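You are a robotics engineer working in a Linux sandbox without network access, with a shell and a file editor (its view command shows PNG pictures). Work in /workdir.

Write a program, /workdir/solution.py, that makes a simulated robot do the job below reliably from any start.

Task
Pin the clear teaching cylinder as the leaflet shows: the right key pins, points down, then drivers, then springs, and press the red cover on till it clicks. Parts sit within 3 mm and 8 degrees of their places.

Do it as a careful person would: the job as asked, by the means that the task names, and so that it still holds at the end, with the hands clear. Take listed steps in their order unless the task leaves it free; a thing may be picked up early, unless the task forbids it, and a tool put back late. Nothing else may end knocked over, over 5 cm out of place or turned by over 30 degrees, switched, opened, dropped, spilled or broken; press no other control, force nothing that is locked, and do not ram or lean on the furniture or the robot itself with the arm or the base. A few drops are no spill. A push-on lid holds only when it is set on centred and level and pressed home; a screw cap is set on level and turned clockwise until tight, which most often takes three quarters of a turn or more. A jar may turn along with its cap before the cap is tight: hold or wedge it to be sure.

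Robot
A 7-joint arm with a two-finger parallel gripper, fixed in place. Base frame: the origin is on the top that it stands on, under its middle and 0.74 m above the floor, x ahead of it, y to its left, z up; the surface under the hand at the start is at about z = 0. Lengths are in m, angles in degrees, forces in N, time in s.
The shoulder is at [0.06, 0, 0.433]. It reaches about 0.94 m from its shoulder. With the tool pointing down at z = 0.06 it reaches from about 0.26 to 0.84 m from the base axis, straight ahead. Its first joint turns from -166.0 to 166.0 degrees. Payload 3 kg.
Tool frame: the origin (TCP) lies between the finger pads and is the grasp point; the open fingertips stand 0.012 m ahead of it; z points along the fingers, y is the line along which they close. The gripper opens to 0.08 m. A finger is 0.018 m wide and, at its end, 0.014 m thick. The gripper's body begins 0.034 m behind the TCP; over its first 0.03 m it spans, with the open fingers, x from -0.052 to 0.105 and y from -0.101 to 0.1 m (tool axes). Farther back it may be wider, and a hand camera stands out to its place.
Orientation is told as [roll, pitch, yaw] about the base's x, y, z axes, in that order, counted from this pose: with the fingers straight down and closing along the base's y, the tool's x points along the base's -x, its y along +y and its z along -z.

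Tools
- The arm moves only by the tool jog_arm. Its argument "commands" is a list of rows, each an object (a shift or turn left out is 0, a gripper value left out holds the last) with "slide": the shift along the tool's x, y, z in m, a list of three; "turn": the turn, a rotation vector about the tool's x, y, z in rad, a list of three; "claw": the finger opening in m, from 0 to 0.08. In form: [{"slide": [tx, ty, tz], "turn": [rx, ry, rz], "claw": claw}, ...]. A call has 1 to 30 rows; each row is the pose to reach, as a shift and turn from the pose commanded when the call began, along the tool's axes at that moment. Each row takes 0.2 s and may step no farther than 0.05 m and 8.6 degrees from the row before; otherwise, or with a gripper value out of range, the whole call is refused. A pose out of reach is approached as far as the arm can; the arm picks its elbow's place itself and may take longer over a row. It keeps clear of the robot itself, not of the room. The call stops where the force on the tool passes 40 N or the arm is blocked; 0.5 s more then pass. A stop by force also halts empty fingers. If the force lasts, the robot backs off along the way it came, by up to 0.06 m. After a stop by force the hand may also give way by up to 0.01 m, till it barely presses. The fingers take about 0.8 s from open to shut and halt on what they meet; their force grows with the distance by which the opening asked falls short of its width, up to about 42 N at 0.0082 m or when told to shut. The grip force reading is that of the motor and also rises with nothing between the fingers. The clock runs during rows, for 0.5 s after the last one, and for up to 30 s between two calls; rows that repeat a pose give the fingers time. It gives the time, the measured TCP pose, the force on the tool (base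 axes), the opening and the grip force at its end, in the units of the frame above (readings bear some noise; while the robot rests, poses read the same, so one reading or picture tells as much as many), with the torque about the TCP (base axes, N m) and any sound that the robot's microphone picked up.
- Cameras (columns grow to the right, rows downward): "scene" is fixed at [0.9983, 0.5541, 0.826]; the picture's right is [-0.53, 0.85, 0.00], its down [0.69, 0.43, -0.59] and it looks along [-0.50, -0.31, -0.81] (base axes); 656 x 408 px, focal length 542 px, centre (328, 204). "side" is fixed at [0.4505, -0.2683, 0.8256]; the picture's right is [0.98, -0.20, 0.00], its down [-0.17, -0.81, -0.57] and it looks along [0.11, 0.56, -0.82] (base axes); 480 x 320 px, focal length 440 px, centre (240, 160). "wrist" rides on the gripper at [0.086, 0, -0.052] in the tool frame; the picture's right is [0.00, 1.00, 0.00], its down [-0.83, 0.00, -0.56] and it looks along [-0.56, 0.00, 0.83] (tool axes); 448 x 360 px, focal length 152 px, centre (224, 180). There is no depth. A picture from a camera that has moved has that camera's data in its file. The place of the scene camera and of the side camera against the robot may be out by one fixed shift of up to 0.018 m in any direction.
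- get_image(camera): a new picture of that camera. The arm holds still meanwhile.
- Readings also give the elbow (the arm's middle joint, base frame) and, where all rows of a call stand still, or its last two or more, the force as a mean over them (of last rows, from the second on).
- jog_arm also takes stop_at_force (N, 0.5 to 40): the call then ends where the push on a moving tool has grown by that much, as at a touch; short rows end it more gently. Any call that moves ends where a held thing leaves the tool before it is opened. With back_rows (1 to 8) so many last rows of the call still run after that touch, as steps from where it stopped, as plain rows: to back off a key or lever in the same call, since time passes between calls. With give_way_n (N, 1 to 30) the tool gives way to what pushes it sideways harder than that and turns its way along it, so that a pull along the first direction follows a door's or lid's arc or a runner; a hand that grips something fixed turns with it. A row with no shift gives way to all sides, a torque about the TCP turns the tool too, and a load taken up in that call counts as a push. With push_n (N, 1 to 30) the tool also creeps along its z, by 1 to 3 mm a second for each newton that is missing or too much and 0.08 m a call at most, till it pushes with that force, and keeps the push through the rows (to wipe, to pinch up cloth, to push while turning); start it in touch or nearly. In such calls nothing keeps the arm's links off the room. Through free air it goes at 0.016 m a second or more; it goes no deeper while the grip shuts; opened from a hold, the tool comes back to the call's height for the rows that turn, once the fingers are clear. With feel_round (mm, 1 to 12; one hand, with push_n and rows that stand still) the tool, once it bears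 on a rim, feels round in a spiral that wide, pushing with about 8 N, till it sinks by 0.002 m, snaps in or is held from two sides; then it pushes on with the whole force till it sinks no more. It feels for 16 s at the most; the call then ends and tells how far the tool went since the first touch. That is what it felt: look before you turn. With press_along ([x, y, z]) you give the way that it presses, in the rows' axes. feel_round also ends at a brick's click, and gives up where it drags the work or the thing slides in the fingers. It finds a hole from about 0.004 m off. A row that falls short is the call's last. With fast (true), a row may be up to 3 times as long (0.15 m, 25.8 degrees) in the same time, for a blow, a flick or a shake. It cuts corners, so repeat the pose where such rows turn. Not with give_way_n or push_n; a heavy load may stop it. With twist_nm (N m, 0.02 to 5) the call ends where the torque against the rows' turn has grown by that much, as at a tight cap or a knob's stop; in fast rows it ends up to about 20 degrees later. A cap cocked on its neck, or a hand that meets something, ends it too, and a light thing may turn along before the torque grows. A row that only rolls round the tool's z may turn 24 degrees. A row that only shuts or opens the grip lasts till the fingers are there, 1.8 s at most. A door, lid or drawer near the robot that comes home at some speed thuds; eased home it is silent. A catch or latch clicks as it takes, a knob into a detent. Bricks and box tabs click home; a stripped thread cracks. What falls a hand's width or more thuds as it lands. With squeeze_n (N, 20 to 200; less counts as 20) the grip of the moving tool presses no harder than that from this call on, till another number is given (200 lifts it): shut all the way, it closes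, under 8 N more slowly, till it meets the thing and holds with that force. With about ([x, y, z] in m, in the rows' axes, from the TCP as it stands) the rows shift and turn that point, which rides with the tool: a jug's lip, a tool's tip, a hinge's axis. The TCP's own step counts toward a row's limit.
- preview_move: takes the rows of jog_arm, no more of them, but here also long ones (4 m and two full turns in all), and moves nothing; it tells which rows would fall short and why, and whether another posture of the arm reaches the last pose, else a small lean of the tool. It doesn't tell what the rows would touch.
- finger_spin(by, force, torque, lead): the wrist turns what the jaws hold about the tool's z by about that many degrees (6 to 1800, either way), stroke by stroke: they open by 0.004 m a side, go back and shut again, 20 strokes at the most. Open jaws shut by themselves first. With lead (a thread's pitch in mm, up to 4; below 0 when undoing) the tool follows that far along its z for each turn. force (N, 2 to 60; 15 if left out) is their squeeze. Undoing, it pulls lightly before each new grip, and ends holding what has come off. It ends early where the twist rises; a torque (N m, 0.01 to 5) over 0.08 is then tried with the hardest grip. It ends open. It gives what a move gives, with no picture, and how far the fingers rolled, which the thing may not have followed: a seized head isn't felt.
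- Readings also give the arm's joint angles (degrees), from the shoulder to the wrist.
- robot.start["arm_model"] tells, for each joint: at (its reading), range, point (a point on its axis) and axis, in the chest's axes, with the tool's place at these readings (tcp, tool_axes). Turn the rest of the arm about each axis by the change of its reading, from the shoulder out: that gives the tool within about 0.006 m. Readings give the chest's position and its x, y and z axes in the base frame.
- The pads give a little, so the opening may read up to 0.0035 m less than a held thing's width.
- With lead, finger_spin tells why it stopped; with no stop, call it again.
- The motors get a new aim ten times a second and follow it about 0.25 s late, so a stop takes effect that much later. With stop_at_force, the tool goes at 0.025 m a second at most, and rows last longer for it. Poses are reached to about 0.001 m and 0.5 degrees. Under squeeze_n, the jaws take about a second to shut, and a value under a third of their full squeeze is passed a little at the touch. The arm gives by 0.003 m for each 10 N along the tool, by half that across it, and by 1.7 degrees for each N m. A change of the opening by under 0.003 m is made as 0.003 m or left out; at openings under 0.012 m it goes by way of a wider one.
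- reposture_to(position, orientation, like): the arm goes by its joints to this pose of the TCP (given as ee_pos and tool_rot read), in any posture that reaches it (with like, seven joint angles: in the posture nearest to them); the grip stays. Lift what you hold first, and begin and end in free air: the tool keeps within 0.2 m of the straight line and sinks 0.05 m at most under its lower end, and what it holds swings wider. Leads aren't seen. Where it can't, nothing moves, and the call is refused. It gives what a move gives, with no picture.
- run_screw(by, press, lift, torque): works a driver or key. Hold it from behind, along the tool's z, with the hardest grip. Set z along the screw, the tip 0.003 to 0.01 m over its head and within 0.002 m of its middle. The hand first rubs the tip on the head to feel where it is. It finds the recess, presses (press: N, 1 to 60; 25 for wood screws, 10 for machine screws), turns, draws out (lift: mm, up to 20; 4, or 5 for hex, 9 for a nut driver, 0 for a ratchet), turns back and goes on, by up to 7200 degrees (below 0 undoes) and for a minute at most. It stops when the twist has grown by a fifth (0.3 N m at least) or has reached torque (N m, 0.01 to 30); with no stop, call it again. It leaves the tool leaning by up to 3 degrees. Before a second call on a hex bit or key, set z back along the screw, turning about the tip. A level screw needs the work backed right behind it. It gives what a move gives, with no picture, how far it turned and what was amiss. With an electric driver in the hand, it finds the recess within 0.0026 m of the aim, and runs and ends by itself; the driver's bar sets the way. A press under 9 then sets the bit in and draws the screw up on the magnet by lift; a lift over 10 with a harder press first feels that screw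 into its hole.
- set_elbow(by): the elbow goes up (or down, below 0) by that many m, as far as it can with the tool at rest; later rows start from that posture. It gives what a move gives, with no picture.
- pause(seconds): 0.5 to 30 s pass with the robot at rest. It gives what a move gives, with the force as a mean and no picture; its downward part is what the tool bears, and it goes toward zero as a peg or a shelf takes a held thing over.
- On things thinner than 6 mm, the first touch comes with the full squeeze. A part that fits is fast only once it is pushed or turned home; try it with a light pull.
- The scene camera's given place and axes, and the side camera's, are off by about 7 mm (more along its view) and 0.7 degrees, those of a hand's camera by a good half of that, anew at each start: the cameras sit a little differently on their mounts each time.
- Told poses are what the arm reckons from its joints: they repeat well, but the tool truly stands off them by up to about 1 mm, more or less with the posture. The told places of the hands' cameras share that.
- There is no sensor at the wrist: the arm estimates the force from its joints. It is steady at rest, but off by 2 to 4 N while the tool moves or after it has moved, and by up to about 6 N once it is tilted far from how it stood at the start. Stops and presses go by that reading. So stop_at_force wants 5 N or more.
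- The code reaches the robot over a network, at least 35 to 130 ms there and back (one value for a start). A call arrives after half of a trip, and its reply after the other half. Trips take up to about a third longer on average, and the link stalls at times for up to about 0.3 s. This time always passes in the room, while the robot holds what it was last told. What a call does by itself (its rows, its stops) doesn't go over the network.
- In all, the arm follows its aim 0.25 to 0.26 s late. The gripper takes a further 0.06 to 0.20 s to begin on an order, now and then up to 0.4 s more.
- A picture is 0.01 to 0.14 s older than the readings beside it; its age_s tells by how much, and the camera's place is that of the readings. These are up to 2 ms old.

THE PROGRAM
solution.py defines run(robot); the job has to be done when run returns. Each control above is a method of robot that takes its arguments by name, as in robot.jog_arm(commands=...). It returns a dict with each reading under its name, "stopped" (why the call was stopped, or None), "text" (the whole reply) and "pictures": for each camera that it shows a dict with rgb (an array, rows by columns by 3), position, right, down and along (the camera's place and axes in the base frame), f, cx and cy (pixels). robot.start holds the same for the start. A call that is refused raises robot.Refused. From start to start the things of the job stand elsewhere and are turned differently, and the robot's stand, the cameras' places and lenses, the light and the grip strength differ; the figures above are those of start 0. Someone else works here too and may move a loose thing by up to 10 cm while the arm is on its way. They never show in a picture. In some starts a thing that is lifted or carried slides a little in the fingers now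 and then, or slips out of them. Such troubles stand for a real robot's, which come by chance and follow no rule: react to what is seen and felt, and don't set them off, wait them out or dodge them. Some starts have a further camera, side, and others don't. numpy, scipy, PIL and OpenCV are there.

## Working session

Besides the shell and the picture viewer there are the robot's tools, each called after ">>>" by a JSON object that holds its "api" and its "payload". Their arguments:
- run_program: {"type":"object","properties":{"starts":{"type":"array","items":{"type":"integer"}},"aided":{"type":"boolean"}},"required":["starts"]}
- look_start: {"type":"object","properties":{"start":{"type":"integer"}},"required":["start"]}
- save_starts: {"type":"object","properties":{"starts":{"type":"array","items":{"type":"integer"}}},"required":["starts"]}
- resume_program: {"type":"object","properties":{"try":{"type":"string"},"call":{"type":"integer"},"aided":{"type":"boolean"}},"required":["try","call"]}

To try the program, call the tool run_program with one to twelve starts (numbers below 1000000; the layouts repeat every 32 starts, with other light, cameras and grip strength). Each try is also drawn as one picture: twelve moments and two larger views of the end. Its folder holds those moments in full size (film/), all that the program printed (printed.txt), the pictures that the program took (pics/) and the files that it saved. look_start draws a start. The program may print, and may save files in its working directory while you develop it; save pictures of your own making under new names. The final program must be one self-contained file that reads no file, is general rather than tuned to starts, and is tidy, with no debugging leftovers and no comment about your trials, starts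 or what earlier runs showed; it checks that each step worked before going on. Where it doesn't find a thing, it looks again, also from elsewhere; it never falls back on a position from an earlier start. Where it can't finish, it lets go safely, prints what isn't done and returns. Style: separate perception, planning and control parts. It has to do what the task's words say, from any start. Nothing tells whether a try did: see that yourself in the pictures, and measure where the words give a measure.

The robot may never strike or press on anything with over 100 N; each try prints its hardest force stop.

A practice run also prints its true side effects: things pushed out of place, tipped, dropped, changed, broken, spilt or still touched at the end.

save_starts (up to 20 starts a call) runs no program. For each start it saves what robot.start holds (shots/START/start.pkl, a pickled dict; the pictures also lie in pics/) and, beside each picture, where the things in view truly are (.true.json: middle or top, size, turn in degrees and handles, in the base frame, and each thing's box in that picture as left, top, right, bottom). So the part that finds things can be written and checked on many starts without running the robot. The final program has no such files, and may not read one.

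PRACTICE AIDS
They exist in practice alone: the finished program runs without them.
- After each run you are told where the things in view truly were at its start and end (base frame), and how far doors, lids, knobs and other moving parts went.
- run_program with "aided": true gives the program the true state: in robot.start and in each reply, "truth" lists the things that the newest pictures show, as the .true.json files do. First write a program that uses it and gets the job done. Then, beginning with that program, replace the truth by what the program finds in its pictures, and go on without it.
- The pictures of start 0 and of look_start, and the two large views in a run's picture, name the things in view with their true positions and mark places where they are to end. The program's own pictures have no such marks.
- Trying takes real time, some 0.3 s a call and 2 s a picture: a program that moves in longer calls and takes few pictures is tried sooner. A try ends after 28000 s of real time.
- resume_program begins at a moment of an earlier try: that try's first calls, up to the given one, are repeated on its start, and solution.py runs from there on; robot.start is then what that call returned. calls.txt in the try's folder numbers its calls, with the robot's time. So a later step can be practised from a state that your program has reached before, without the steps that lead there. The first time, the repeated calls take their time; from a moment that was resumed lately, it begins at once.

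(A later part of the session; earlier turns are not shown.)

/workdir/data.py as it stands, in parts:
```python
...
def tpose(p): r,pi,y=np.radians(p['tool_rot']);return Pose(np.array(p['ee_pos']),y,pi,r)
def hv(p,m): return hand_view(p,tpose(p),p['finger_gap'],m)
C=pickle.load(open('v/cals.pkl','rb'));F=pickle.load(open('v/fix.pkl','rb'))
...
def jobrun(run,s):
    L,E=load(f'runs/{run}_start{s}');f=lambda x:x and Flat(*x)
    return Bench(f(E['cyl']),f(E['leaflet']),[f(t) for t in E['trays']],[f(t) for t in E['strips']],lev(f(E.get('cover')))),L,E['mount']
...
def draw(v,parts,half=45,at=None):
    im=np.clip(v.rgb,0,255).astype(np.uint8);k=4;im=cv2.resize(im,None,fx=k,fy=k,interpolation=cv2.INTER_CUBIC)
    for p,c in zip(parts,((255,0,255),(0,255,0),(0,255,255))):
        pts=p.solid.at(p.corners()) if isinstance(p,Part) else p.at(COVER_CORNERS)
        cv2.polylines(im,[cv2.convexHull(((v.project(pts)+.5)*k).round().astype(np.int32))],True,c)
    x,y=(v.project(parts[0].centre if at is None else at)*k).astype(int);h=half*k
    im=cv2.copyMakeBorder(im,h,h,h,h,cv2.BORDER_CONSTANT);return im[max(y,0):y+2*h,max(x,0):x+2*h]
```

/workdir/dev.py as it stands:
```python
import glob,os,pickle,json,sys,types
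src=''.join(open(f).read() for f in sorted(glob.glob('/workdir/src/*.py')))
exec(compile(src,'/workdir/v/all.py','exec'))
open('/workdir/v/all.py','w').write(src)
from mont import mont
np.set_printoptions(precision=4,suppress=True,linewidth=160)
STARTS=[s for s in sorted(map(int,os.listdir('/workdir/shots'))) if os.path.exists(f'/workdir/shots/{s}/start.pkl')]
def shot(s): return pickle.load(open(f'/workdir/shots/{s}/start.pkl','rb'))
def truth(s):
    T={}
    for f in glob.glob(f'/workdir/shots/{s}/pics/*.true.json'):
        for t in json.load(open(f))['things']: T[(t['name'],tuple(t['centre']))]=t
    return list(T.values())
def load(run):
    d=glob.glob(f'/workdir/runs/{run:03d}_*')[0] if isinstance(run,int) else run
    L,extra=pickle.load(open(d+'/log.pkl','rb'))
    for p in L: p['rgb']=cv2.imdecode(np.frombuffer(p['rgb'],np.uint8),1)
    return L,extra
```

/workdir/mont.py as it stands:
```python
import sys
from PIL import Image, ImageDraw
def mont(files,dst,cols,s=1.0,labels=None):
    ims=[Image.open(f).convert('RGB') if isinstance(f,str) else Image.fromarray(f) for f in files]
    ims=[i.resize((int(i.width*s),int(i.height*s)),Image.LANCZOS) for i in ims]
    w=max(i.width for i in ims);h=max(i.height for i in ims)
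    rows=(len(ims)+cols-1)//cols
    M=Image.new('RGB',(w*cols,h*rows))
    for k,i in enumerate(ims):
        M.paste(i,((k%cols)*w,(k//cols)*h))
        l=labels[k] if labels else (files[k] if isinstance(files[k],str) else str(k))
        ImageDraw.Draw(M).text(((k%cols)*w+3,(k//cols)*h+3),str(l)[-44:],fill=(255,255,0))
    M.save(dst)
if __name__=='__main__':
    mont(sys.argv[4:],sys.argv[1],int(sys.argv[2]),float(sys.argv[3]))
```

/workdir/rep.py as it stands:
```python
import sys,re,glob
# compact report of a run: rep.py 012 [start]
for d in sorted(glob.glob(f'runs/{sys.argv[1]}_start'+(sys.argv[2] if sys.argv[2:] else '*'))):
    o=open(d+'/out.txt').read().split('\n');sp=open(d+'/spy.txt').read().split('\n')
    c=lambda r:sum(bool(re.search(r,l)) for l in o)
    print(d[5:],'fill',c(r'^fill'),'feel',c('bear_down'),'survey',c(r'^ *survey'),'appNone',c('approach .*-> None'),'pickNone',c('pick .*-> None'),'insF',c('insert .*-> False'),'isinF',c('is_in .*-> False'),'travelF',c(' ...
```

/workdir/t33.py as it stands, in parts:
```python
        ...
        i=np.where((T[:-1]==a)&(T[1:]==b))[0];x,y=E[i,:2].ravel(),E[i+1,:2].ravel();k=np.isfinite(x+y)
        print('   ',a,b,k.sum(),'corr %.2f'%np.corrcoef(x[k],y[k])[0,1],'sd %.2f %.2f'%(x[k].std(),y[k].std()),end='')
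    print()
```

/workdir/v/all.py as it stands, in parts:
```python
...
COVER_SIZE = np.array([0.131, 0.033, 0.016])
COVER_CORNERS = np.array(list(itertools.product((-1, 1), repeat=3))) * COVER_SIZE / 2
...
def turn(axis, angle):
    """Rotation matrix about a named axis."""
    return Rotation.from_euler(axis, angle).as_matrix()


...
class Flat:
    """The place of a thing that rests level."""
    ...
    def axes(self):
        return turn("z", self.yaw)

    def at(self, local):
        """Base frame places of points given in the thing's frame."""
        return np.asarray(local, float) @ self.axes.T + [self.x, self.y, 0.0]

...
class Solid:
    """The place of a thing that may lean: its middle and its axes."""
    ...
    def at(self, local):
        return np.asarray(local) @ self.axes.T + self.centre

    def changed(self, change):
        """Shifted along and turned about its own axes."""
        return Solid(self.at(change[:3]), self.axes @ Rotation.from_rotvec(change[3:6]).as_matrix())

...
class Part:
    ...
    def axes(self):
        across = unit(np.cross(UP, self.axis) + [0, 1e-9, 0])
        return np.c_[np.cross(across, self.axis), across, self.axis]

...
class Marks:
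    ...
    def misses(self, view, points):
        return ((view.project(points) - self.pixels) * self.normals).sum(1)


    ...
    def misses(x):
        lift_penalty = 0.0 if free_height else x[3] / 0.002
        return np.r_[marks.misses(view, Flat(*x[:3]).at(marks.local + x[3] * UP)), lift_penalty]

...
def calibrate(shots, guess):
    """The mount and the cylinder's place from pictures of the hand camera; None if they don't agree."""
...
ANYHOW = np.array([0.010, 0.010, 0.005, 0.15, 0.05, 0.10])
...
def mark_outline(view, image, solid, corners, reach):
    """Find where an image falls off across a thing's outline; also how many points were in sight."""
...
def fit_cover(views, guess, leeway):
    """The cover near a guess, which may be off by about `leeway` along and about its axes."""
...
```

>>> {"api": "run_program", "payload": {"starts": [1,13,17], "aided": true}}

```text
start 1: the program ran to its end; ended at 356 s after 187 calls; force stops 0; side effects: none; picture: runs/015_start1/film.png
truly, at the start (base frame, m): green key pin middle [0.616, -0.323, 0.018], turned 0.0 degrees; brass driver pin middle [0.338, -0.368, 0.015], turned -16.0 degrees; pin spring middle [0.613, -0.441, 0.012], turned 24.0 degrees; red key pin middle [0.528, -0.323, 0.015], turned 0.0 degrees; brass driver pin middle [0.349, -0.327, 0.015], turned -16.0 degrees; pin spring middle [0.723, -0.386, 0.016], turned 1.0 degrees; purple key pin middle [0.567, -0.438, 0.017], turned -107.0 degrees; brass driver pin middle [0.361, -0.287, 0.015], turned -16.0 degrees; pin spring middle [0.722, -0.344, 0.016], turned 1.0 degrees; yellow key pin middle [0.572, -0.323, 0.017], turned 0.0 degrees; brass driver pin middle [0.372, -0.246, 0.015], turned -16.0 degrees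; pin spring middle [0.721, -0.302, 0.016], turned 1.0 degrees; blue key pin middle [0.454, -0.414, 0.016], turned 135.0 degrees; brass driver pin middle [0.383, -0.206, 0.015], turned -16.0 degrees; pin spring middle [0.734, -0.161, 0.012], turned -85.0 degrees; red spring cover middle [0.847, -0.27, 0.008], turned 158.0 degrees
truly, at the end (base frame, m): green key pin middle [0.616, -0.323, 0.018], turned 0.0 degrees; brass driver pin middle [0.338, -0.368, 0.015], turned -16.0 degrees; pin spring middle [0.613, -0.441, 0.012], turned 24.0 degrees; red key pin middle [0.528, -0.323, 0.015], turned 0.0 degrees; brass driver pin middle [0.349, -0.327, 0.015], turned -16.0 degrees; pin spring middle [0.723, -0.386, 0.016], turned 1.0 degrees; purple key pin middle [0.567, -0.438, 0.017], turned -107.0 degrees; brass driver pin middle [0.361, -0.287, 0.015], turned -16.0 degrees; pin spring middle [0.722, -0.344, 0.016], turned 1.0 degrees; yellow key pin middle [0.572, -0.323, 0.017], turned 0.0 degrees; brass driver pin middle [0.372, -0.246, 0.015], turned -16.0 degrees; pin spring middle [0.721, -0.302, 0.016], turned 1.0 degrees; blue key pin middle [0.454, -0.414, 0.016], turned 135.0 degrees; brass driver pin middle [0.383, -0.206, 0.015], turned -16.0 degrees; pin spring middle [0.734, -0.161, 0.012], turned -85.0 degrees; red spring cover middle [0.547, -0.21, 0.128], turned -180.0 degrees

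start 13: the program ran to its end; ended at 392 s after 210 calls; force stops 2, the hardest at 43 N; side effects: none; picture: runs/015_start13/film.png
truly, at the start (base frame, m): green key pin middle [0.225, 0.58, 0.018], turned 86.0 degrees; brass driver pin middle [0.265, 0.322, 0.015], turned 105.0 degrees; pin spring middle [0.299, 0.706, 0.012], turned 38.0 degrees; red key pin middle [0.219, 0.493, 0.015], turned 86.0 degrees; brass driver pin middle [0.224, 0.311, 0.015], turned 105.0 degrees; pin spring middle [0.243, 0.757, 0.012], turned -112.0 degrees; purple key pin middle [0.341, 0.484, 0.017], turned 85.0 degrees; brass driver pin middle [0.184, 0.3, 0.015], turned 105.0 degrees; pin spring middle [0.158, 0.7, 0.007], turned 162.0 degrees; yellow key pin middle [0.222, 0.536, 0.017], turned 86.0 degrees; brass driver pin middle [0.143, 0.289, 0.015], turned 105.0 degrees; pin spring middle [0.122, 0.655, 0.016], turned 88.0 degrees; blue key pin middle [0.324, 0.363, 0.016], turned 66.0 degrees; brass driver pin middle [0.028, 0.434, 0.011], turned 51.0 degrees; pin spring middle [0.001, 0.67, 0.012], turned 154.0 degrees; red spring cover middle [0.153, 0.811, 0.008], turned 105.0 degrees
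truly, at the end (base frame, m): green key pin middle [0.225, 0.58, 0.018], turned 86.0 degrees; brass driver pin middle [0.265, 0.322, 0.015], turned 105.0 degrees; pin spring middle [0.299, 0.706, 0.012], turned 38.0 degrees; red key pin middle [0.219, 0.493, 0.015], turned 86.0 degrees; brass driver pin middle [0.224, 0.311, 0.015], turned 105.0 degrees; pin spring middle [0.243, 0.757, 0.012], turned -112.0 degrees; purple key pin middle [0.341, 0.484, 0.017], turned 85.0 degrees; brass driver pin middle [0.184, 0.3, 0.015], turned 105.0 degrees; pin spring middle [0.158, 0.7, 0.007], turned 162.0 degrees; yellow key pin middle [0.222, 0.536, 0.017], turned 86.0 degrees; brass driver pin middle [0.143, 0.289, 0.015], turned 105.0 degrees; pin spring middle [0.122, 0.655, 0.016], turned 88.0 degrees; blue key pin middle [0.324, 0.363, 0.016], turned 66.0 degrees; brass driver pin middle [0.028, 0.434, 0.011], turned 51.0 degrees; pin spring middle [0.001, 0.67, 0.012], turned 154.0 degrees; red spring cover middle [0.112, 0.514, 0.128], turned 90.0 degrees
Traceback (most recent call last):
  File "solution.py", line 1857, in dev_run
    try: main(spy)
         ~~~~^^^^^
  File "solution.py", line 1878, in main
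    j.seat_cover(held);j.put_cover_on()
                       ~~~~~~~~~~~~~~^^
  File "solution.py", line 1821, in g
    try: r=f(self,*a,**k)
           ~^^^^^^^^^^^^^
  File "solution.py", line 1760, in put_cover_on
    raise GaveUp("the cover is on but did not click")
<run_path>.GaveUp: the cover is on but did not click

start 17: the program ran to its end; ended at 399 s after 263 calls; force stops 0; side effects: none; picture: runs/015_start17/film.png
truly, at the start (base frame, m): green key pin middle [0.24, 0.54, 0.018], turned -137.0 degrees; brass driver pin middle [0.398, 0.714, 0.015], turned -142.0 degrees; pin spring middle [0.065, 0.511, 0.012], turned -142.0 degrees; red key pin middle [0.305, 0.6, 0.015], turned -137.0 degrees; brass driver pin middle [0.424, 0.681, 0.015], turned -142.0 degrees; pin spring middle [0.15, 0.465, 0.016], turned -135.0 degrees; purple key pin middle [0.254, 0.621, 0.021], turned -137.0 degrees; brass driver pin middle [0.45, 0.648, 0.015], turned -142.0 degrees; pin spring middle [0.199, 0.487, 0.012], turned 28.0 degrees; yellow key pin middle [0.273, 0.57, 0.017], turned -137.0 degrees; brass driver pin middle [0.476, 0.615, 0.015], turned -142.0 degrees; pin spring middle [0.245, 0.412, 0.012], turned 64.0 degrees; blue key pin middle [0.216, 0.683, 0.016], turned 48.0 degrees; brass driver pin middle [0.5, 0.505, 0.011], turned 49.0 degrees; pin spring middle [0.394, 0.347, 0.012], turned -112.0 degrees; red spring cover middle [0.043, 0.407, 0.008], turned -102.0 degrees
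truly, at the end (base frame, m): green key pin middle [0.24, 0.54, 0.018], turned -137.0 degrees; brass driver pin middle [0.398, 0.714, 0.015], turned -142.0 degrees; pin spring middle [0.065, 0.511, 0.012], turned -142.0 degrees; red key pin middle [0.305, 0.6, 0.015], turned -137.0 degrees; brass driver pin middle [0.424, 0.681, 0.015], turned -142.0 degrees; pin spring middle [0.15, 0.465, 0.016], turned -135.0 degrees; purple key pin middle [0.254, 0.621, 0.021], turned -137.0 degrees; brass driver pin middle [0.45, 0.648, 0.015], turned -142.0 degrees; pin spring middle [0.199, 0.487, 0.012], turned 28.0 degrees; yellow key pin middle [0.273, 0.57, 0.017], turned -137.0 degrees; brass driver pin middle [0.476, 0.615, 0.015], turned -142.0 degrees; pin spring middle [0.245, 0.412, 0.012], turned 64.0 degrees; blue key pin middle [0.216, 0.683, 0.016], turned 48.0 degrees; brass driver pin middle [0.5, 0.505, 0.011], turned 49.0 degrees; pin spring middle [0.394, 0.347, 0.012], turned -112.0 degrees; red spring cover middle [0.333, 0.495, 0.128], turned -135.0 degrees
```

```bash
cd /workdir && python3 rep.py 015; for s in 1 13 17; do echo == $s; grep -E '^TRIAL|^ *(check_cy|seat_c|press|find_cov|put_c|drag|take)' runs/015_start$s/out.txt | cut -c1-130 | grep -v '^check' ; done; grep -n -A8 -m1 'bear_down.*False' runs/015_start1/out.txt | cut -c1-200;  grep bear_down runs/015_start1/out.txt runs/015_start17/out.txt -h | cut -c1-200
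```

```text
015_start1 fill 0 feel 8 survey 3 appNone 0 pickNone 0 insF 0 isinF 0 travelF 0 moveF 0 elbow 1 heard [('165', 'snap')] hard [] left [] []
015_start13 fill 0 feel 6 survey 4 appNone 0 pickNone 0 insF 0 isinF 0 travelF 0 moveF 0 elbow 1 heard [('91', 'snap')] hard [('2', '43')] left [] ['<run_path>.GaveUp: the cover is on but did not click']
015_start17 fill 0 feel 3 survey 6 appNone 0 pickNone 0 insF 0 isinF 0 travelF 0 moveF 0 elbow 3 heard [('183', 'snap')] hard [] left [] []
== 1
take_cover #30-36 opt[None P(812.3 -256.2 17.4|-22 -10 0) g48] -> S(-34.2 -0.4 14.7|-180.0 10.2 0.2)
TRIAL [0. 0. 0.] [False, True] False F(565.0 -215.0 0.1)
TRIAL [-0.  0.  0.] [False, False] False F(560.3 -215.3 0.6)
TRIAL [-0.  0.  0.] [False, True] False F(560.3 -215.1 0.5)
TRIAL [0. 0. 0.] [False, True] False F(554.1 -210.7 0.2)
TRIAL [-0.7 -0.2 -0.1] [True] False F(548.6 -209.8 0.9)
TRIAL [ 0.6  0.  -0.1] [False, False] False F(548.5 -209.5 0.9)
TRIAL [-0.8 -0.3  0. ] [False, True] False F(548.5 -209.4 0.7)
TRIAL [-0.3  1.3  0.3] [False, True] False F(547.5 -210.3 0.1)
TRIAL [-2.7 -1.9 -0.1] [False, True] False F(547.5 -210.4 0.2)
TRIAL [-0.4  0.2  0.1] [True] False F(547.2 -210.4 0.1)
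 check_cylinder #134-134  -> None F(547.3 -210.4 0.1)
seat_cover #131-140 S(-36.7 -0.1 2.1|-179.8 -8.2 -0.2) -> None
 find_cover #140-158 -> None None true [0.548, -0.21, 0.129] yaw -180.0 tilt 0 z [0.121, 0.137]
 find_cover #158-160 -> None S(548.1 -210.1 129.7|0.1 0.8 0.2) true [0.548, -0.21, 0.129] yaw -180.0 tilt 0 z [0.121, 0.137]
 press_cover #160-166 -> None
 find_cover #166-185 -> None None true [0.547, -0.21, 0.128] yaw -180.0 tilt 0 z [0.12, 0.136]
 find_cover #185-187 -> None S(547.2 -210.2 128.4|0.2 -0.3 0.1) true [0.547, -0.21, 0.128] yaw -180.0 tilt 0 z [0.12, 0.136]
put_cover_on #140-187 -> None
== 13
take_cover #28-34 opt[None P(153.9 806.2 18.4|105 -20 0) g48] -> S(1.1 -0.3 10.4|179.9 -19.9 180.0)
TRIAL [0. 0. 0.] [False, True] False F(115.7 514.0 89.8)
TRIAL [-0.  0.  0.] [False, True] False F(116.0 513.7 89.7)
TRIAL [-0.  0.  0.] [False, True] False F(115.1 514.4 89.6)
TRIAL [0. 0. 0.] [False, True] False F(115.2 514.0 89.6)
TRIAL [-0.7 -0.2 -0.1] [False, False] False F(115.2 513.9 89.5)
TRIAL [ 0.6  0.  -0.1] [False, True] True F(113.5 514.6 90.4)
 check_cylinder #95-95  -> None F(113.5 514.6 90.4)
seat_cover #92-101 S(-1.3 -0.1 9.4|180.0 -11.3 -179.9) -> None
 find_cover #101-117 -> None None true [0.112, 0.513, 0.128] yaw 90.0 tilt 0 z [0.12, 0.136]
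 find_cover #117-119 -> None S(112.4 513.5 128.6|-0.0 0.3 90.1) true [0.112, 0.513, 0.128] yaw 90.0 tilt 0 z [0.12, 0.136]
 press_cover #119-143 -> None
 find_cover #143-162 -> None None true [0.112, 0.513, 0.128] yaw 90.0 tilt 0 z [0.12, 0.136]
 find_cover #162-164 -> None S(112.4 513.4 128.3|-0.1 0.0 90.1) true [0.112, 0.513, 0.128] yaw 90.0 tilt 0 z [0.12, 0.136]
 press_cover #164-188 -> None
 find_cover #188-208 -> None None true [0.112, 0.514, 0.128] yaw 90.0 tilt 0 z [0.12, 0.136]
 find_cover #208-210 -> None S(112.3 513.4 128.9|-0.8 0.3 90.1) true [0.112, 0.514, 0.128] yaw 90.0 tilt 0 z [0.12, 0.136]
== 17
take_cover #29-35 opt[None P(46.5 406.1 16.0|78 0 0) g48] -> S(-0.4 0.6 8.4|179.9 -0.2 -179.8)
TRIAL [0. 0. 0.] [False, True] False F(331.8 495.2 -134.9)
TRIAL [-0.  0.  0.] [True] False F(331.8 495.4 -134.9)
TRIAL [-0.  0.  0.] [True] False F(332.0 495.3 -134.9)
TRIAL [0. 0. 0.] [True] False F(331.8 495.2 -134.9)
TRIAL [-0.7 -0.2 -0.1] [True] False F(331.8 495.2 -134.8)
TRIAL [ 0.6  0.  -0.1] [True] False F(332.0 495.2 -134.9)
TRIAL [-0.8 -0.3  0. ] [True] False F(332.0 495.2 -134.9)
TRIAL [-0.3  1.3  0.3] [False, True] False F(331.8 494.9 -134.9)
TRIAL [-2.7 -1.9 -0.1] [False, True] False F(332.6 495.0 -134.7)
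TRIAL [-0.4  0.2  0.1] [True] False F(332.6 494.5 -134.8)
 check_cylinder #123-123  -> None F(332.5 494.5 -134.8)
seat_cover #120-129 S(-0.3 -0.2 8.7|-179.9 0.1 179.9) -> None
 find_cover #129-131 -> None S(357.4 518.5 130.7|-5.0 0.3 45.3) true [0.333, 0.495, 0.129] yaw -135.0 tilt 0 z [0.121, 0.137]
 take_cover #131-134 opt[None P(357.4 518.5 138.7|45 0 0) g48] -> None
 find_cover #135-137 -> None S(357.7 519.0 130.2|-0.9 0.2 45.3) true [0.333, 0.495, 0.129] yaw -135.0 tilt 0 z [0.121, 0.137]
 take_cover #137-140 opt[None P(357.7 519.0 138.2|45 0 0) g48] -> None
 find_cover #141-143 -> None S(357.7 519.6 130.5|-0.3 0.1 45.3) true [0.333, 0.495, 0.129] yaw -135.0 tilt 0 z [0.121, 0.137]
 take_cover #143-146 opt[None P(357.7 519.6 138.5|45 0 0) g48] -> None
 find_cover #147-149 -> None S(357.5 518.8 130.7|-4.0 0.2 45.3) true [0.333, 0.495, 0.129] yaw -135.0 tilt 0 z [0.121, 0.137]
 take_cover #149-152 opt[None P(357.5 518.8 138.7|45 0 0) g48] -> None
 find_cover #153-155 -> None S(357.3 518.9 130.4|-3.6 0.2 45.3) true [0.333, 0.495, 0.129] yaw -135.0 tilt 0 z [0.121, 0.137]
 take_cover #155-158 opt[None P(357.3 518.9 138.4|45 0 0) g48] -> None
 find_cover #159-178 -> None None true [0.333, 0.495, 0.129] yaw -135.0 tilt 0 z [0.121, 0.137]
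 find_cover #178-180 -> None S(333.5 495.0 129.6|-0.3 0.3 45.3) true [0.333, 0.495, 0.129] yaw -135.0 tilt 0 z [0.121, 0.137]
 press_cover #180-184 -> None
 find_cover #184-203 -> None None true [0.333, 0.495, 0.128] yaw -135.0 tilt 0 z [0.12, 0.136]
 find_cover #203-225 -> None None true [0.333, 0.495, 0.128] yaw -135.0 tilt 0 z [0.12, 0.136]
 find_cover #225-243 -> None None true [0.333, 0.495, 0.128] yaw -135.0 tilt 0 z [0.12, 0.136]
 find_cover #243-261 -> None None true [0.333, 0.495, 0.128] yaw -135.0 tilt 0 z [0.12, 0.136]
 find_cover #261-263 -> None S(333.0 495.2 128.3|-0.1 0.2 45.3) true [0.333, 0.495, 0.128] yaw -135.0 tilt 0 z [0.12, 0.136]
put_cover_on #129-263 -> None
18:bear_down #52-53 -> False P(522.2 -214.8 137.9|-0 -8 0) [-0.7, 0.5, 0.5] it sank and bears again, or is held from two sides
19-see_held_cover #54-54 -> S(-36.8 -0.1 11.4|-179.9 3.1 -0.1)  on cyl S(0.0 0.3 131.9|0.0 5.1 179.6) S(560.3 -214.9 131.9|0.0 5.1 -179.9) true [0.558, -0.215, 0.133] yaw -180.0 tilt 4 z [0.12, 0.145]
20-TRIAL [-0.  0.  0.] [False, False] False F(560.3 -215.3 0.6)
21-see_held_cover #58-58 -> S(-37.0 -0.1 11.3|-179.9 2.9 -0.2)  on cyl S(0.6 -55.6 170.1|-0.2 0.1 179.7) S(561.4 -270.8 170.1|-0.2 0.1 -179.7) true [0.559, -0.271, 0.171] yaw -180.0 tilt 1 z [0.161, 0
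22-check_cylinder #58-58  -> None F(560.3 -215.1 0.5)
23-see_held_cover #62-62 -> S(-36.9 -0.1 10.4|-179.9 1.1 -0.2)  on cyl S(0.2 0.3 131.6|0.0 2.3 179.7) S(560.5 -214.8 131.6|0.0 2.3 -179.7) true [0.558, -0.215, 0.134] yaw -180.0 tilt 2 z [0.123, 0.144
24-bear_down #62-63 -> True P(520.7 -212.5 136.6|0 -1 -0) [0.6, -12.2, 7.3] None
25-see_held_cover #64-64 -> S(-36.8 -0.2 8.9|-179.8 -0.1 -0.2)  on cyl S(-2.6 2.4 128.5|0.5 1.4 179.8) S(557.7 -212.6 128.5|0.5 1.4 -179.7) true [0.556, -0.212, 0.13] yaw -180.0 tilt 1 z [0.121, 0.139
26-TRIAL [-0.  0.  0.] [False, True] False F(560.3 -215.1 0.5)
bear_down #42-43 -> True P(525.8 -214.8 136.7|0 -8 0) [0.9, 7.9, 11.0] None
bear_down #52-53 -> False P(522.2 -214.8 137.9|-0 -8 0) [-0.7, 0.5, 0.5] it sank and bears again, or is held from two sides
bear_down #62-63 -> True P(520.7 -212.5 136.6|0 -1 -0) [0.6, -12.2, 7.3] None
bear_down #72-73 -> True P(515.3 -210.0 135.8|2 1 0) [8.6, 4.2, 4.6] None
bear_down #90-91 -> False P(511.8 -209.8 136.2|1 0 -0) [-0.1, 1.0, 0.3] it sank and bears again, or is held from two sides
bear_down #100-101 -> False P(513.2 -210.0 134.4|-0 5 0) [-1.6, -2.0, 4.0] it sank and bears again, or is held from two sides
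bear_down #110-111 -> False P(510.0 -210.7 135.1|0 4 0) [-0.1, 0.4, 4.0] it sank and bears again, or is held from two sides
bear_down #120-121 -> False P(507.4 -209.9 134.6|-0 5 0) [0.2, -0.1, -1.8] it sank and bears again, or is held from two sides
bear_down #41-42 -> False P(331.8 495.5 138.1|45 0 0) [-1.2, -0.5, 1.7] it sank and bears again, or is held from two sides
bear_down #99-100 -> False P(332.7 495.3 137.7|45 0 0) [-1.3, -1.1, 2.4] it sank and bears again, or is held from two sides
bear_down #109-110 -> False P(333.2 495.0 137.8|45 0 0) [-1.4, -0.6, 1.7] it sank and bears again, or is held from two sides
```

```bash
cd /workdir && sed -n 84,102p runs/015_start13/spy.txt | sed 's/\[[^]]*,[^]]*,[^]]*,[^]]*,[^]]*\]//' | cut -c1-250; grep -E 'see_held' runs/015_start13/out.txt | cut -c14-210 | sed -n '1,6p;16,22p'; cat > t44.py <<'E'
from data import *
ims=[]
for s,cs in((1,(54,58)),(13,(36,40))):
  B,L,m=jobrun('015',s)
  for p in L:
    if p['call'] in cs:
        t=[t for t in p['truth'] if 'cover' in t['name']][0];T=Solid(np.array(t['centre']),turn('z',np.radians(t['yaw'])));v=hv(p,m)
        f=fit_cover([v],T,ANYHOW);print(f and (f.centre-T.centre)*1e3);ims.append(draw(v,[f or T],100,v.origin+v.axes[:,2]+.1*v.axes[:,1])[:,200:600])
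mont(ims,'v/a.png',4,.8)
E
python3 t44.py
```

```text
84 jog travel/rise/move 159.6 [0.1128, 0.505, 0.1807] [-0.5, -16.7, 90.9] [-0.4, -0.2, 0.3] 0.0323  
85 jog travel/move 161.0 [0.1708, 0.5099, 0.1795] [0.2, -12.0, 89.8] [-0.1, 0.0, -0.5] 0.0323  
86 img 29 
87 jog move 162.4 [0.114, 0.5117, 0.1798] [0.2, -12.0, 90.3] [-0.7, -1.4, -0.9] 0.0323  
88 jog lower/move 165.2 [0.1141, 0.5117, 0.1493] [-0.3, -12.1, 90.4] [-0.4, 0.4, -0.5] 0.0323  {'stop_at_force': 8}
89 jog lower/move 167.8 [0.1142, 0.5121, 0.145] [0.2, -12.2, 90.8] [0.9, -0.8, 2.6] 0.0323  {'stop_at_force': 6} stopped in row 10: the force on the tool changed by as much as was asked; the commanded po
90 img 30 
91 jog bear_down 179.3 [0.113, 0.5094, 0.1358] [-0.3, -12.0, 90.9] [0.9, -0.4, 0.3] 0.0323  {'push_n': 8, 'feel_round': 3} the tool went since the first touch: [-0.001, -0.0024, -0.0083] heard: snap stopped in row 3: it sank and bears again, or is he
92 img 31 
93 jog seat_cover/travel/rise/move 180.8 [0.1129, 0.5086, 0.1795] [-0.3, -12.0, 90.9] [-0.1, -1.3, -12.5] 0.0323  
94 jog seat_cover/travel/move 182.0 [0.1689, 0.5121, 0.1802] [0.1, -11.3, 90.5] [-0.2, -0.3, -13.5] 0.0323  
95 img 32 seat_cover
96 jog seat_cover/move 183.8 [0.113, 0.5116, 0.1803] [0.0, -11.3, 90.6] [1.1, 0.0, -12.9] 0.0323  
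97 jog seat_cover/lower/move 186.6 [0.1141, 0.5121, 0.1492] [0.0, -11.1, 90.1] [0.1, -0.5, -12.6] 0.0323  {'stop_at_force': 8}
98 jog seat_cover/lower/move 190.2 [0.1129, 0.5117, 0.1382] [0.0, -11.1, 90.1] [-0.2, 0.2, -12.7] 0.0323  {'stop_at_force': 6}
99 img 33 seat_cover
100 jog seat_cover/release 191.3 [0.1132, 0.5116, 0.1383] [0.0, -11.1, 90.2] [2.0, 0.6, 0.2] 0.0462  
101 jog seat_cover/release/rise/move 192.6 [0.1127, 0.5115, 0.1799] [0.0, -11.1, 90.1] [0.7, 0.0, 0.1] 0.0462  
102 jog put_cover_on/find_cover/travel/move 194.0 [0.1134, 0.6004, 0.2099] [-0.4, 0.0, 90.5] [0.7, 0.2, 0.1] 0.0799  
r #36-36 -> S(-0.3 -0.1 11.7|179.8 -19.6 -179.8)  on cyl S(1.8 -54.7 169.7|-0.2 -0.5 -0.2) S(169.9 516.6 169.7|-0.2 -0.5 89.8) true [0.17, 0.515, 0.17] yaw 90.0 tilt 0 z [0.162, 0.178]
r #40-40 -> S(-0.4 -0.1 11.6|179.8 -18.7 -179.9)  on cyl S(0.4 0.1 135.0|-0.0 -1.0 0.1) S(115.6 514.4 135.0|-0.0 -1.0 89.9) true [0.115, 0.513, 0.136] yaw 90.0 tilt 1 z [0.127, 0.144]
r #42-42 -> S(-0.5 -0.2 11.4|179.7 -18.8 -180.0)  on cyl S(3.1 0.5 128.7|-0.3 -0.4 -0.3) S(115.2 517.1 128.7|-0.3 -0.4 89.5) true [0.115, 0.515, 0.129] yaw 90.0 tilt 0 z [0.121, 0.138]
r #46-46 -> S(-0.5 -0.1 11.4|179.8 -18.8 180.0)  on cyl S(0.2 -55.3 168.9|-0.1 0.1 -0.1) S(171.0 514.0 168.9|-0.1 0.1 89.7) true [0.171, 0.512, 0.17] yaw 90.0 tilt 1 z [0.161, 0.179]
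r #50-50 -> S(-0.5 -0.2 11.4|179.7 -18.7 180.0)  on cyl S(0.2 -0.1 135.4|-0.2 -0.5 0.1) S(116.1 513.9 135.4|-0.2 -0.5 89.7) true [0.116, 0.512, 0.136] yaw 90.0 tilt 0 z [0.128, 0.144]
r #52-52 -> S(-0.5 -0.2 11.1|179.8 -17.9 180.0)  on cyl S(2.3 1.2 129.9|-0.3 -2.0 0.1) S(114.8 516.0 129.9|-0.3 -2.0 89.8) true [0.115, 0.514, 0.13] yaw 90.0 tilt 2 z [0.121, 0.14]
r #86-86 -> S(-1.1 0.0 9.9|179.9 -12.1 -179.8)  on cyl S(-0.4 -55.6 170.1|0.1 0.1 0.1) S(170.8 513.0 170.1|0.1 0.1 89.6) true [0.171, 0.512, 0.171] yaw 90.0 tilt 1 z [0.162, 0.18]
r #90-90 -> S(-1.2 -0.0 9.9|179.9 -11.8 -179.8)  on cyl S(0.7 -0.6 135.6|0.1 -0.4 0.2) S(114.2 515.4 135.6|0.1 -0.4 90.6) true [0.114, 0.514, 0.137] yaw 91.0 tilt 0 z [0.128, 0.145]
r #92-92 -> S(-1.3 -0.1 9.4|180.0 -11.3 -179.9)  on cyl S(-2.0 0.4 126.9|-0.3 -0.7 0.4) S(113.1 512.6 126.9|-0.3 -0.7 90.8) true [0.113, 0.511, 0.128] yaw 91.0 tilt 0 z [0.12, 0.136]
er #95-95 -> S(-1.3 -0.0 9.5|-180.0 -11.2 180.0)  on cyl S(0.2 -55.4 171.2|0.1 -0.1 0.1) S(168.9 515.2 171.2|0.1 -0.1 90.5) true [0.169, 0.514, 0.172] yaw 91.0 tilt 1 z [0.163, 0.181]
er #99-99 -> S(-1.3 -0.0 9.5|-179.9 -11.2 180.0)  on cyl S(0.2 0.6 129.1|0.1 0.1 -0.2) S(112.9 514.8 129.1|0.1 0.1 90.1) true [0.113, 0.513, 0.13] yaw 90.0 tilt 1 z [0.121, 0.139]
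[ 2.2033  0.0468 -0.9754]
[ 2.421   0.2136 -0.8086]
[ 0.0917  1.6151 -0.4352]
[ 0.5552  1.3686 -0.9807]
```

View /workdir/v/a.png

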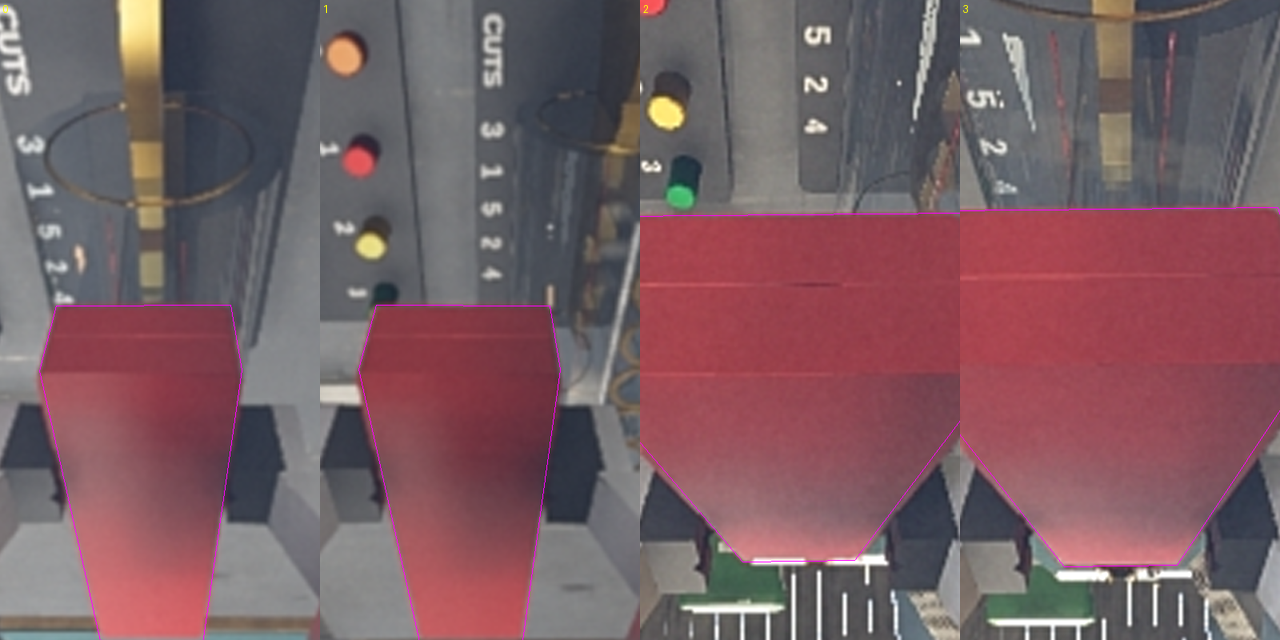

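```bash
cd /workdir && cat > t45.py <<'E'
from data import *
import pickle
R=[('014',21),('014',4),('014',10),('014',1),('015',1),('015',13),('015',17)]
def tcov(p):
    t=[t for t in p['truth'] if 'cover' in t['name']][0];return Solid(np.array(t['centre']),turn('z',np.radians(t['yaw'])))
def errs(L,m,tags):
    E=[]
    for p in L:
        if p['cam']!='wrist' or not tags(p): continue
        T=tcov(p);v=hv(p,m);f=fit_cover([v],T,ANYHOW)
        if f: E.append((f.centre-T.centre)@turn('z',tpose(p).yaw)*[-1,1,1]*1e3)
    return np.median(E,0).round(1) if E else None
inhand=lambda p:.030<p['finger_gap']<.034
pre=lambda p:p['tag'].endswith('approach_cover') and p['ee_pos'][2]<.1
if __name__=='__main__':
  for run,s in R:
    B,L,m=jobrun(run,s);print(run,s,(m*1e3).round(1),'hand',errs(L,m,inhand),'pre',errs(L,m,pre))
    W=[p for p in L if p['cam']=='wrist' and p['tag'].startswith('prepare')];sh=lambda p:(p,tpose(p),p['finger_gap'])
    c0=calibrate([sh(p) for p in W[1:5]],Flat(*C[s][2]))
    for name,S in(('4',W[1:5]),('+over',W[1:]+W[:1])):
        m2=calibrate([sh(p) for p in S],c0[1])[0];print('    ',name,(m2*1e3).round(1),errs(L,m2,inhand),errs(L,m2,pre))
E
python3 t45.py
```

```text
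014 21 [ 0.5  2.4 -0.9  2.3  0.2 -4.7] hand [-0.3 -0.1  0.1] pre [-0.5  0.2 -0.3]
     4 [ 0.5  2.3 -0.7  1.  -0.1 -0.2] [-0.4 -0.2 -0.1] [-0.7  0.2 -0.5]
     +over [ 0.5  2.4 -0.9  1.7  0.1 -4.9] [-0.3 -0.1  0.1] [-0.5  0.2 -0.3]
014 4 [-0.9 -2.4 -6.5  3.4  9.8 -7.4] hand [-0.7  0.3  0.1] pre [-0.4 -0.2  0.1]
     4 [ 0.5 -2.8 -6.1  0.7  1.1  0.5] [-0.8  0.4 -0.2] [-0.6 -0.  -0.2]
     +over [-0.9 -2.6 -6.5  2.4  9.7 -7.6] [-0.6  0.3  0.1] [-0.4 -0.2  0.1]
014 10 [-0.5 -0.9 -2.  -2.5 -1.1  1.8] hand [-0.2  0.1 -0.1] pre [0.5 0.8 0.3]
     4 [-0.5 -0.8 -1.8 -1.5 -1.4 -0.9] [-0.4  0.2 -0.2] [0.4 0.9 0.1]
     +over [-0.5 -0.9 -2.  -2.5 -1.2  1.6] [-0.2  0.2 -0.1] [0.5 0.8 0.3]
014 1 [ 3.5  3.1 -4.2  1.5 -1.6 -1.6] hand [0.3 0.2 0.7] pre [-0.4  3.4 -0.7]
     4 [ 3.4  2.9 -3.9  0.6 -1.  -1. ] [0.3 0.1 0.4] [-0.4  3.4 -1. ]
     +over [ 3.6  2.9 -4.1  0.3 -2.3 -2.3] [0.3 0.2 0.6] [-0.4  3.4 -0.8]
015 1 [ 3.5  3.2 -4.2  2.4 -1.9 -3.7] hand [-2.  -0.2 -1. ] pre [-0.5 -0.4  0.1]
     4 [ 3.3  2.8 -3.8 -0.1 -0.7 -0.9] [-1.9 -0.4 -1.2] [-0.6 -0.5 -0.2]
     +over [ 3.5  3.1 -4.1  1.8 -2.  -4. ] [-1.9 -0.2 -1. ] [-0.5 -0.4  0.1]
015 13 [ 1.1 -3.7  5.8  1.3 -1.   7.6] hand [-1.6 -0.1 -0.6] pre [ 0.1 -0.2  0.4]
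     4 [ 0.9 -4.1  6.2 -1.  -0.1 -0. ] [-1.9  0.1 -0.9] [-0.2 -0.2  0. ]
     +over [ 1.1 -3.8  5.7  0.7 -1.1  7.4] [-1.6 -0.1 -0.6] [ 0.1 -0.2  0.4]
015 17 [ 1.4  0.6  1.8 -2.2 -5.4  4.4] hand [-0.2  0.3 -0.1] pre [-0.2 -0.7  0.1]
     4 [ 0.6  0.8  1.9 -1.3  0.2 -0.1] [-0.3  0.2 -0.1] [-0.3 -0.8  0.2]
     +over [ 1.4  0.6  1.9 -2.4 -5.5  4.4] [-0.2  0.3 -0.2] [-0.2 -0.7  0.1]
```

```bash
cd /workdir && cat > t46.py <<'E'
from t45 import *
import dev
D=[]
for run,s in R:
    B,L,m=jobrun(run,s);P=[p for p in L if p['cam']=='wrist' and (inhand(p) or pre(p))]
    P=[p for p in P if pre(p)][-1:]+[p for p in P if inhand(p)][:3]
    for p in P:
        v=hv(p,m);T=tcov(p);f=fit_cover([v],T,ANYHOW)
        if f:
            mk,n=mark_outline(v,v.rgb[...,0]-v.rgb[...,1:].mean(2),f,COVER_CORNERS,1.5);D.append((run,s,p,v,T,f,mk))
def res(x,prior=1):
    o=[]
    for k,(run,s,p,v,T,f,mk) in enumerate(D):
        g=f.changed(x[4+6*k:10+6*k]);o.append(mk.misses(v,g.at(mk.local*(1+x[:3]/COVER_SIZE)))+x[3]*1000);o.append((g.centre-T.centre)/.0005)
    return np.concatenate(o)
x=least_squares(res,np.zeros(4+6*len(D)),loss='soft_l1',f_scale=.3,x_scale=1e-3).x
print((COVER_SIZE+x[:3])*1e3,'px',x[3]*1000)
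for k,(run,s,p,v,T,f,mk) in enumerate(D):
    g=f.changed(x[4+6*k:10+6*k]);A=turn('z',tpose(p).yaw)*[-1,1,1]*1e3
    print(run,s,pre(p),((f.centre-T.centre)@A).round(1),((g.centre-T.centre)@A).round(1),'%.2f %.2f'%(np.std(mk.misses(v,f.at(mk.local))),np.std(mk.misses(v,g.at(mk.local*(1+x[:3]/COVER_SIZE))))))
E
python3 t46.py
```

```text
[129.4126  31.9096  17.1285] px 0.595509706323289
014 21 True [-0.4 -0.3  0.1] [-0.1 -0.3 -0.1] 0.36 0.24
014 21 False [-0.3 -0.3 -0. ] [ 0.  -0.2 -0.2] 0.33 0.31
014 21 False [ 0.3 -0.   0.2] [ 0.6 -0.  -0. ] 0.29 0.22
014 21 False [-0.3 -0.1  0.1] [ 0.  -0.1 -0.1] 0.30 0.19
014 4 True [-0.1 -0.   0.2] [ 0.1  0.  -0. ] 0.36 0.22
014 4 False [-0.7  0.1 -0.3] [-0.4  0.1 -0.5] 0.46 0.20
014 4 False [-0.7  0.4  0.5] [-0.5  0.4  0.2] 0.46 0.20
014 10 True [0.5 0.8 0.2] [0.8 0.8 0.1] 0.24 0.19
014 10 False [0.2 0.1 0. ] [ 0.7  0.1 -0. ] 0.27 0.26
014 10 False [-0.5  0.1 -0.2] [-0.   0.1 -0.2] 0.20 0.15
014 10 False [-0.2  0.3 -0.1] [ 0.3  0.3 -0.1] 0.11 0.11
014 1 True [-0.4  0.5  0.3] [-0.2  0.5  0.3] 0.16 0.15
014 1 False [0.3 0.5 1. ] [0.2 0.5 1.3] 0.25 0.25
014 1 False [-0.9  0.2  0.6] [-0.9  0.2  0.9] 0.22 0.23
014 1 False [0.3 0.1 0.7] [0.2 0.2 1.1] 0.21 0.21
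015 1 True [-0.5 -0.4  0.1] [-0.6 -0.5 -0.4] 0.33 0.20
015 1 False [-3.7  0.  -0.2] [-1.9  0.1  0. ] 0.17 0.16
015 1 False [-2.3 -0.  -1.2] [-0.6  0.  -0.9] 0.20 0.24
015 1 False [-2.9  0.3 -0.4] [-1.2  0.3 -0.1] 0.19 0.25
015 13 True [ 0.1 -0.2  0.4] [ 0.4 -0.2  0.1] 0.41 0.17
015 13 False [-1.6 -0.1 -0.4] [-0.  0.  0.] 0.41 0.59
015 13 False [-1.4 -0.6 -1. ] [ 0.2 -0.5 -0.5] 0.26 0.62
015 13 False [-2.1 -0.2 -0.3] [-0.5 -0.   0.2] 0.27 0.58
015 17 True [-0.2 -0.7  0.1] [ 0.1 -0.7  0. ] 0.20 0.18
015 17 False [-0.1  0.3 -0.1] [ 0.4  0.3 -0.2] 0.21 0.20
015 17 False [ 0.   0.2 -0.1] [ 0.5  0.2 -0.2] 0.20 0.15
015 17 False [-0.6  0.3  0.2] [-0.1  0.3  0.2] 0.19 0.18
```

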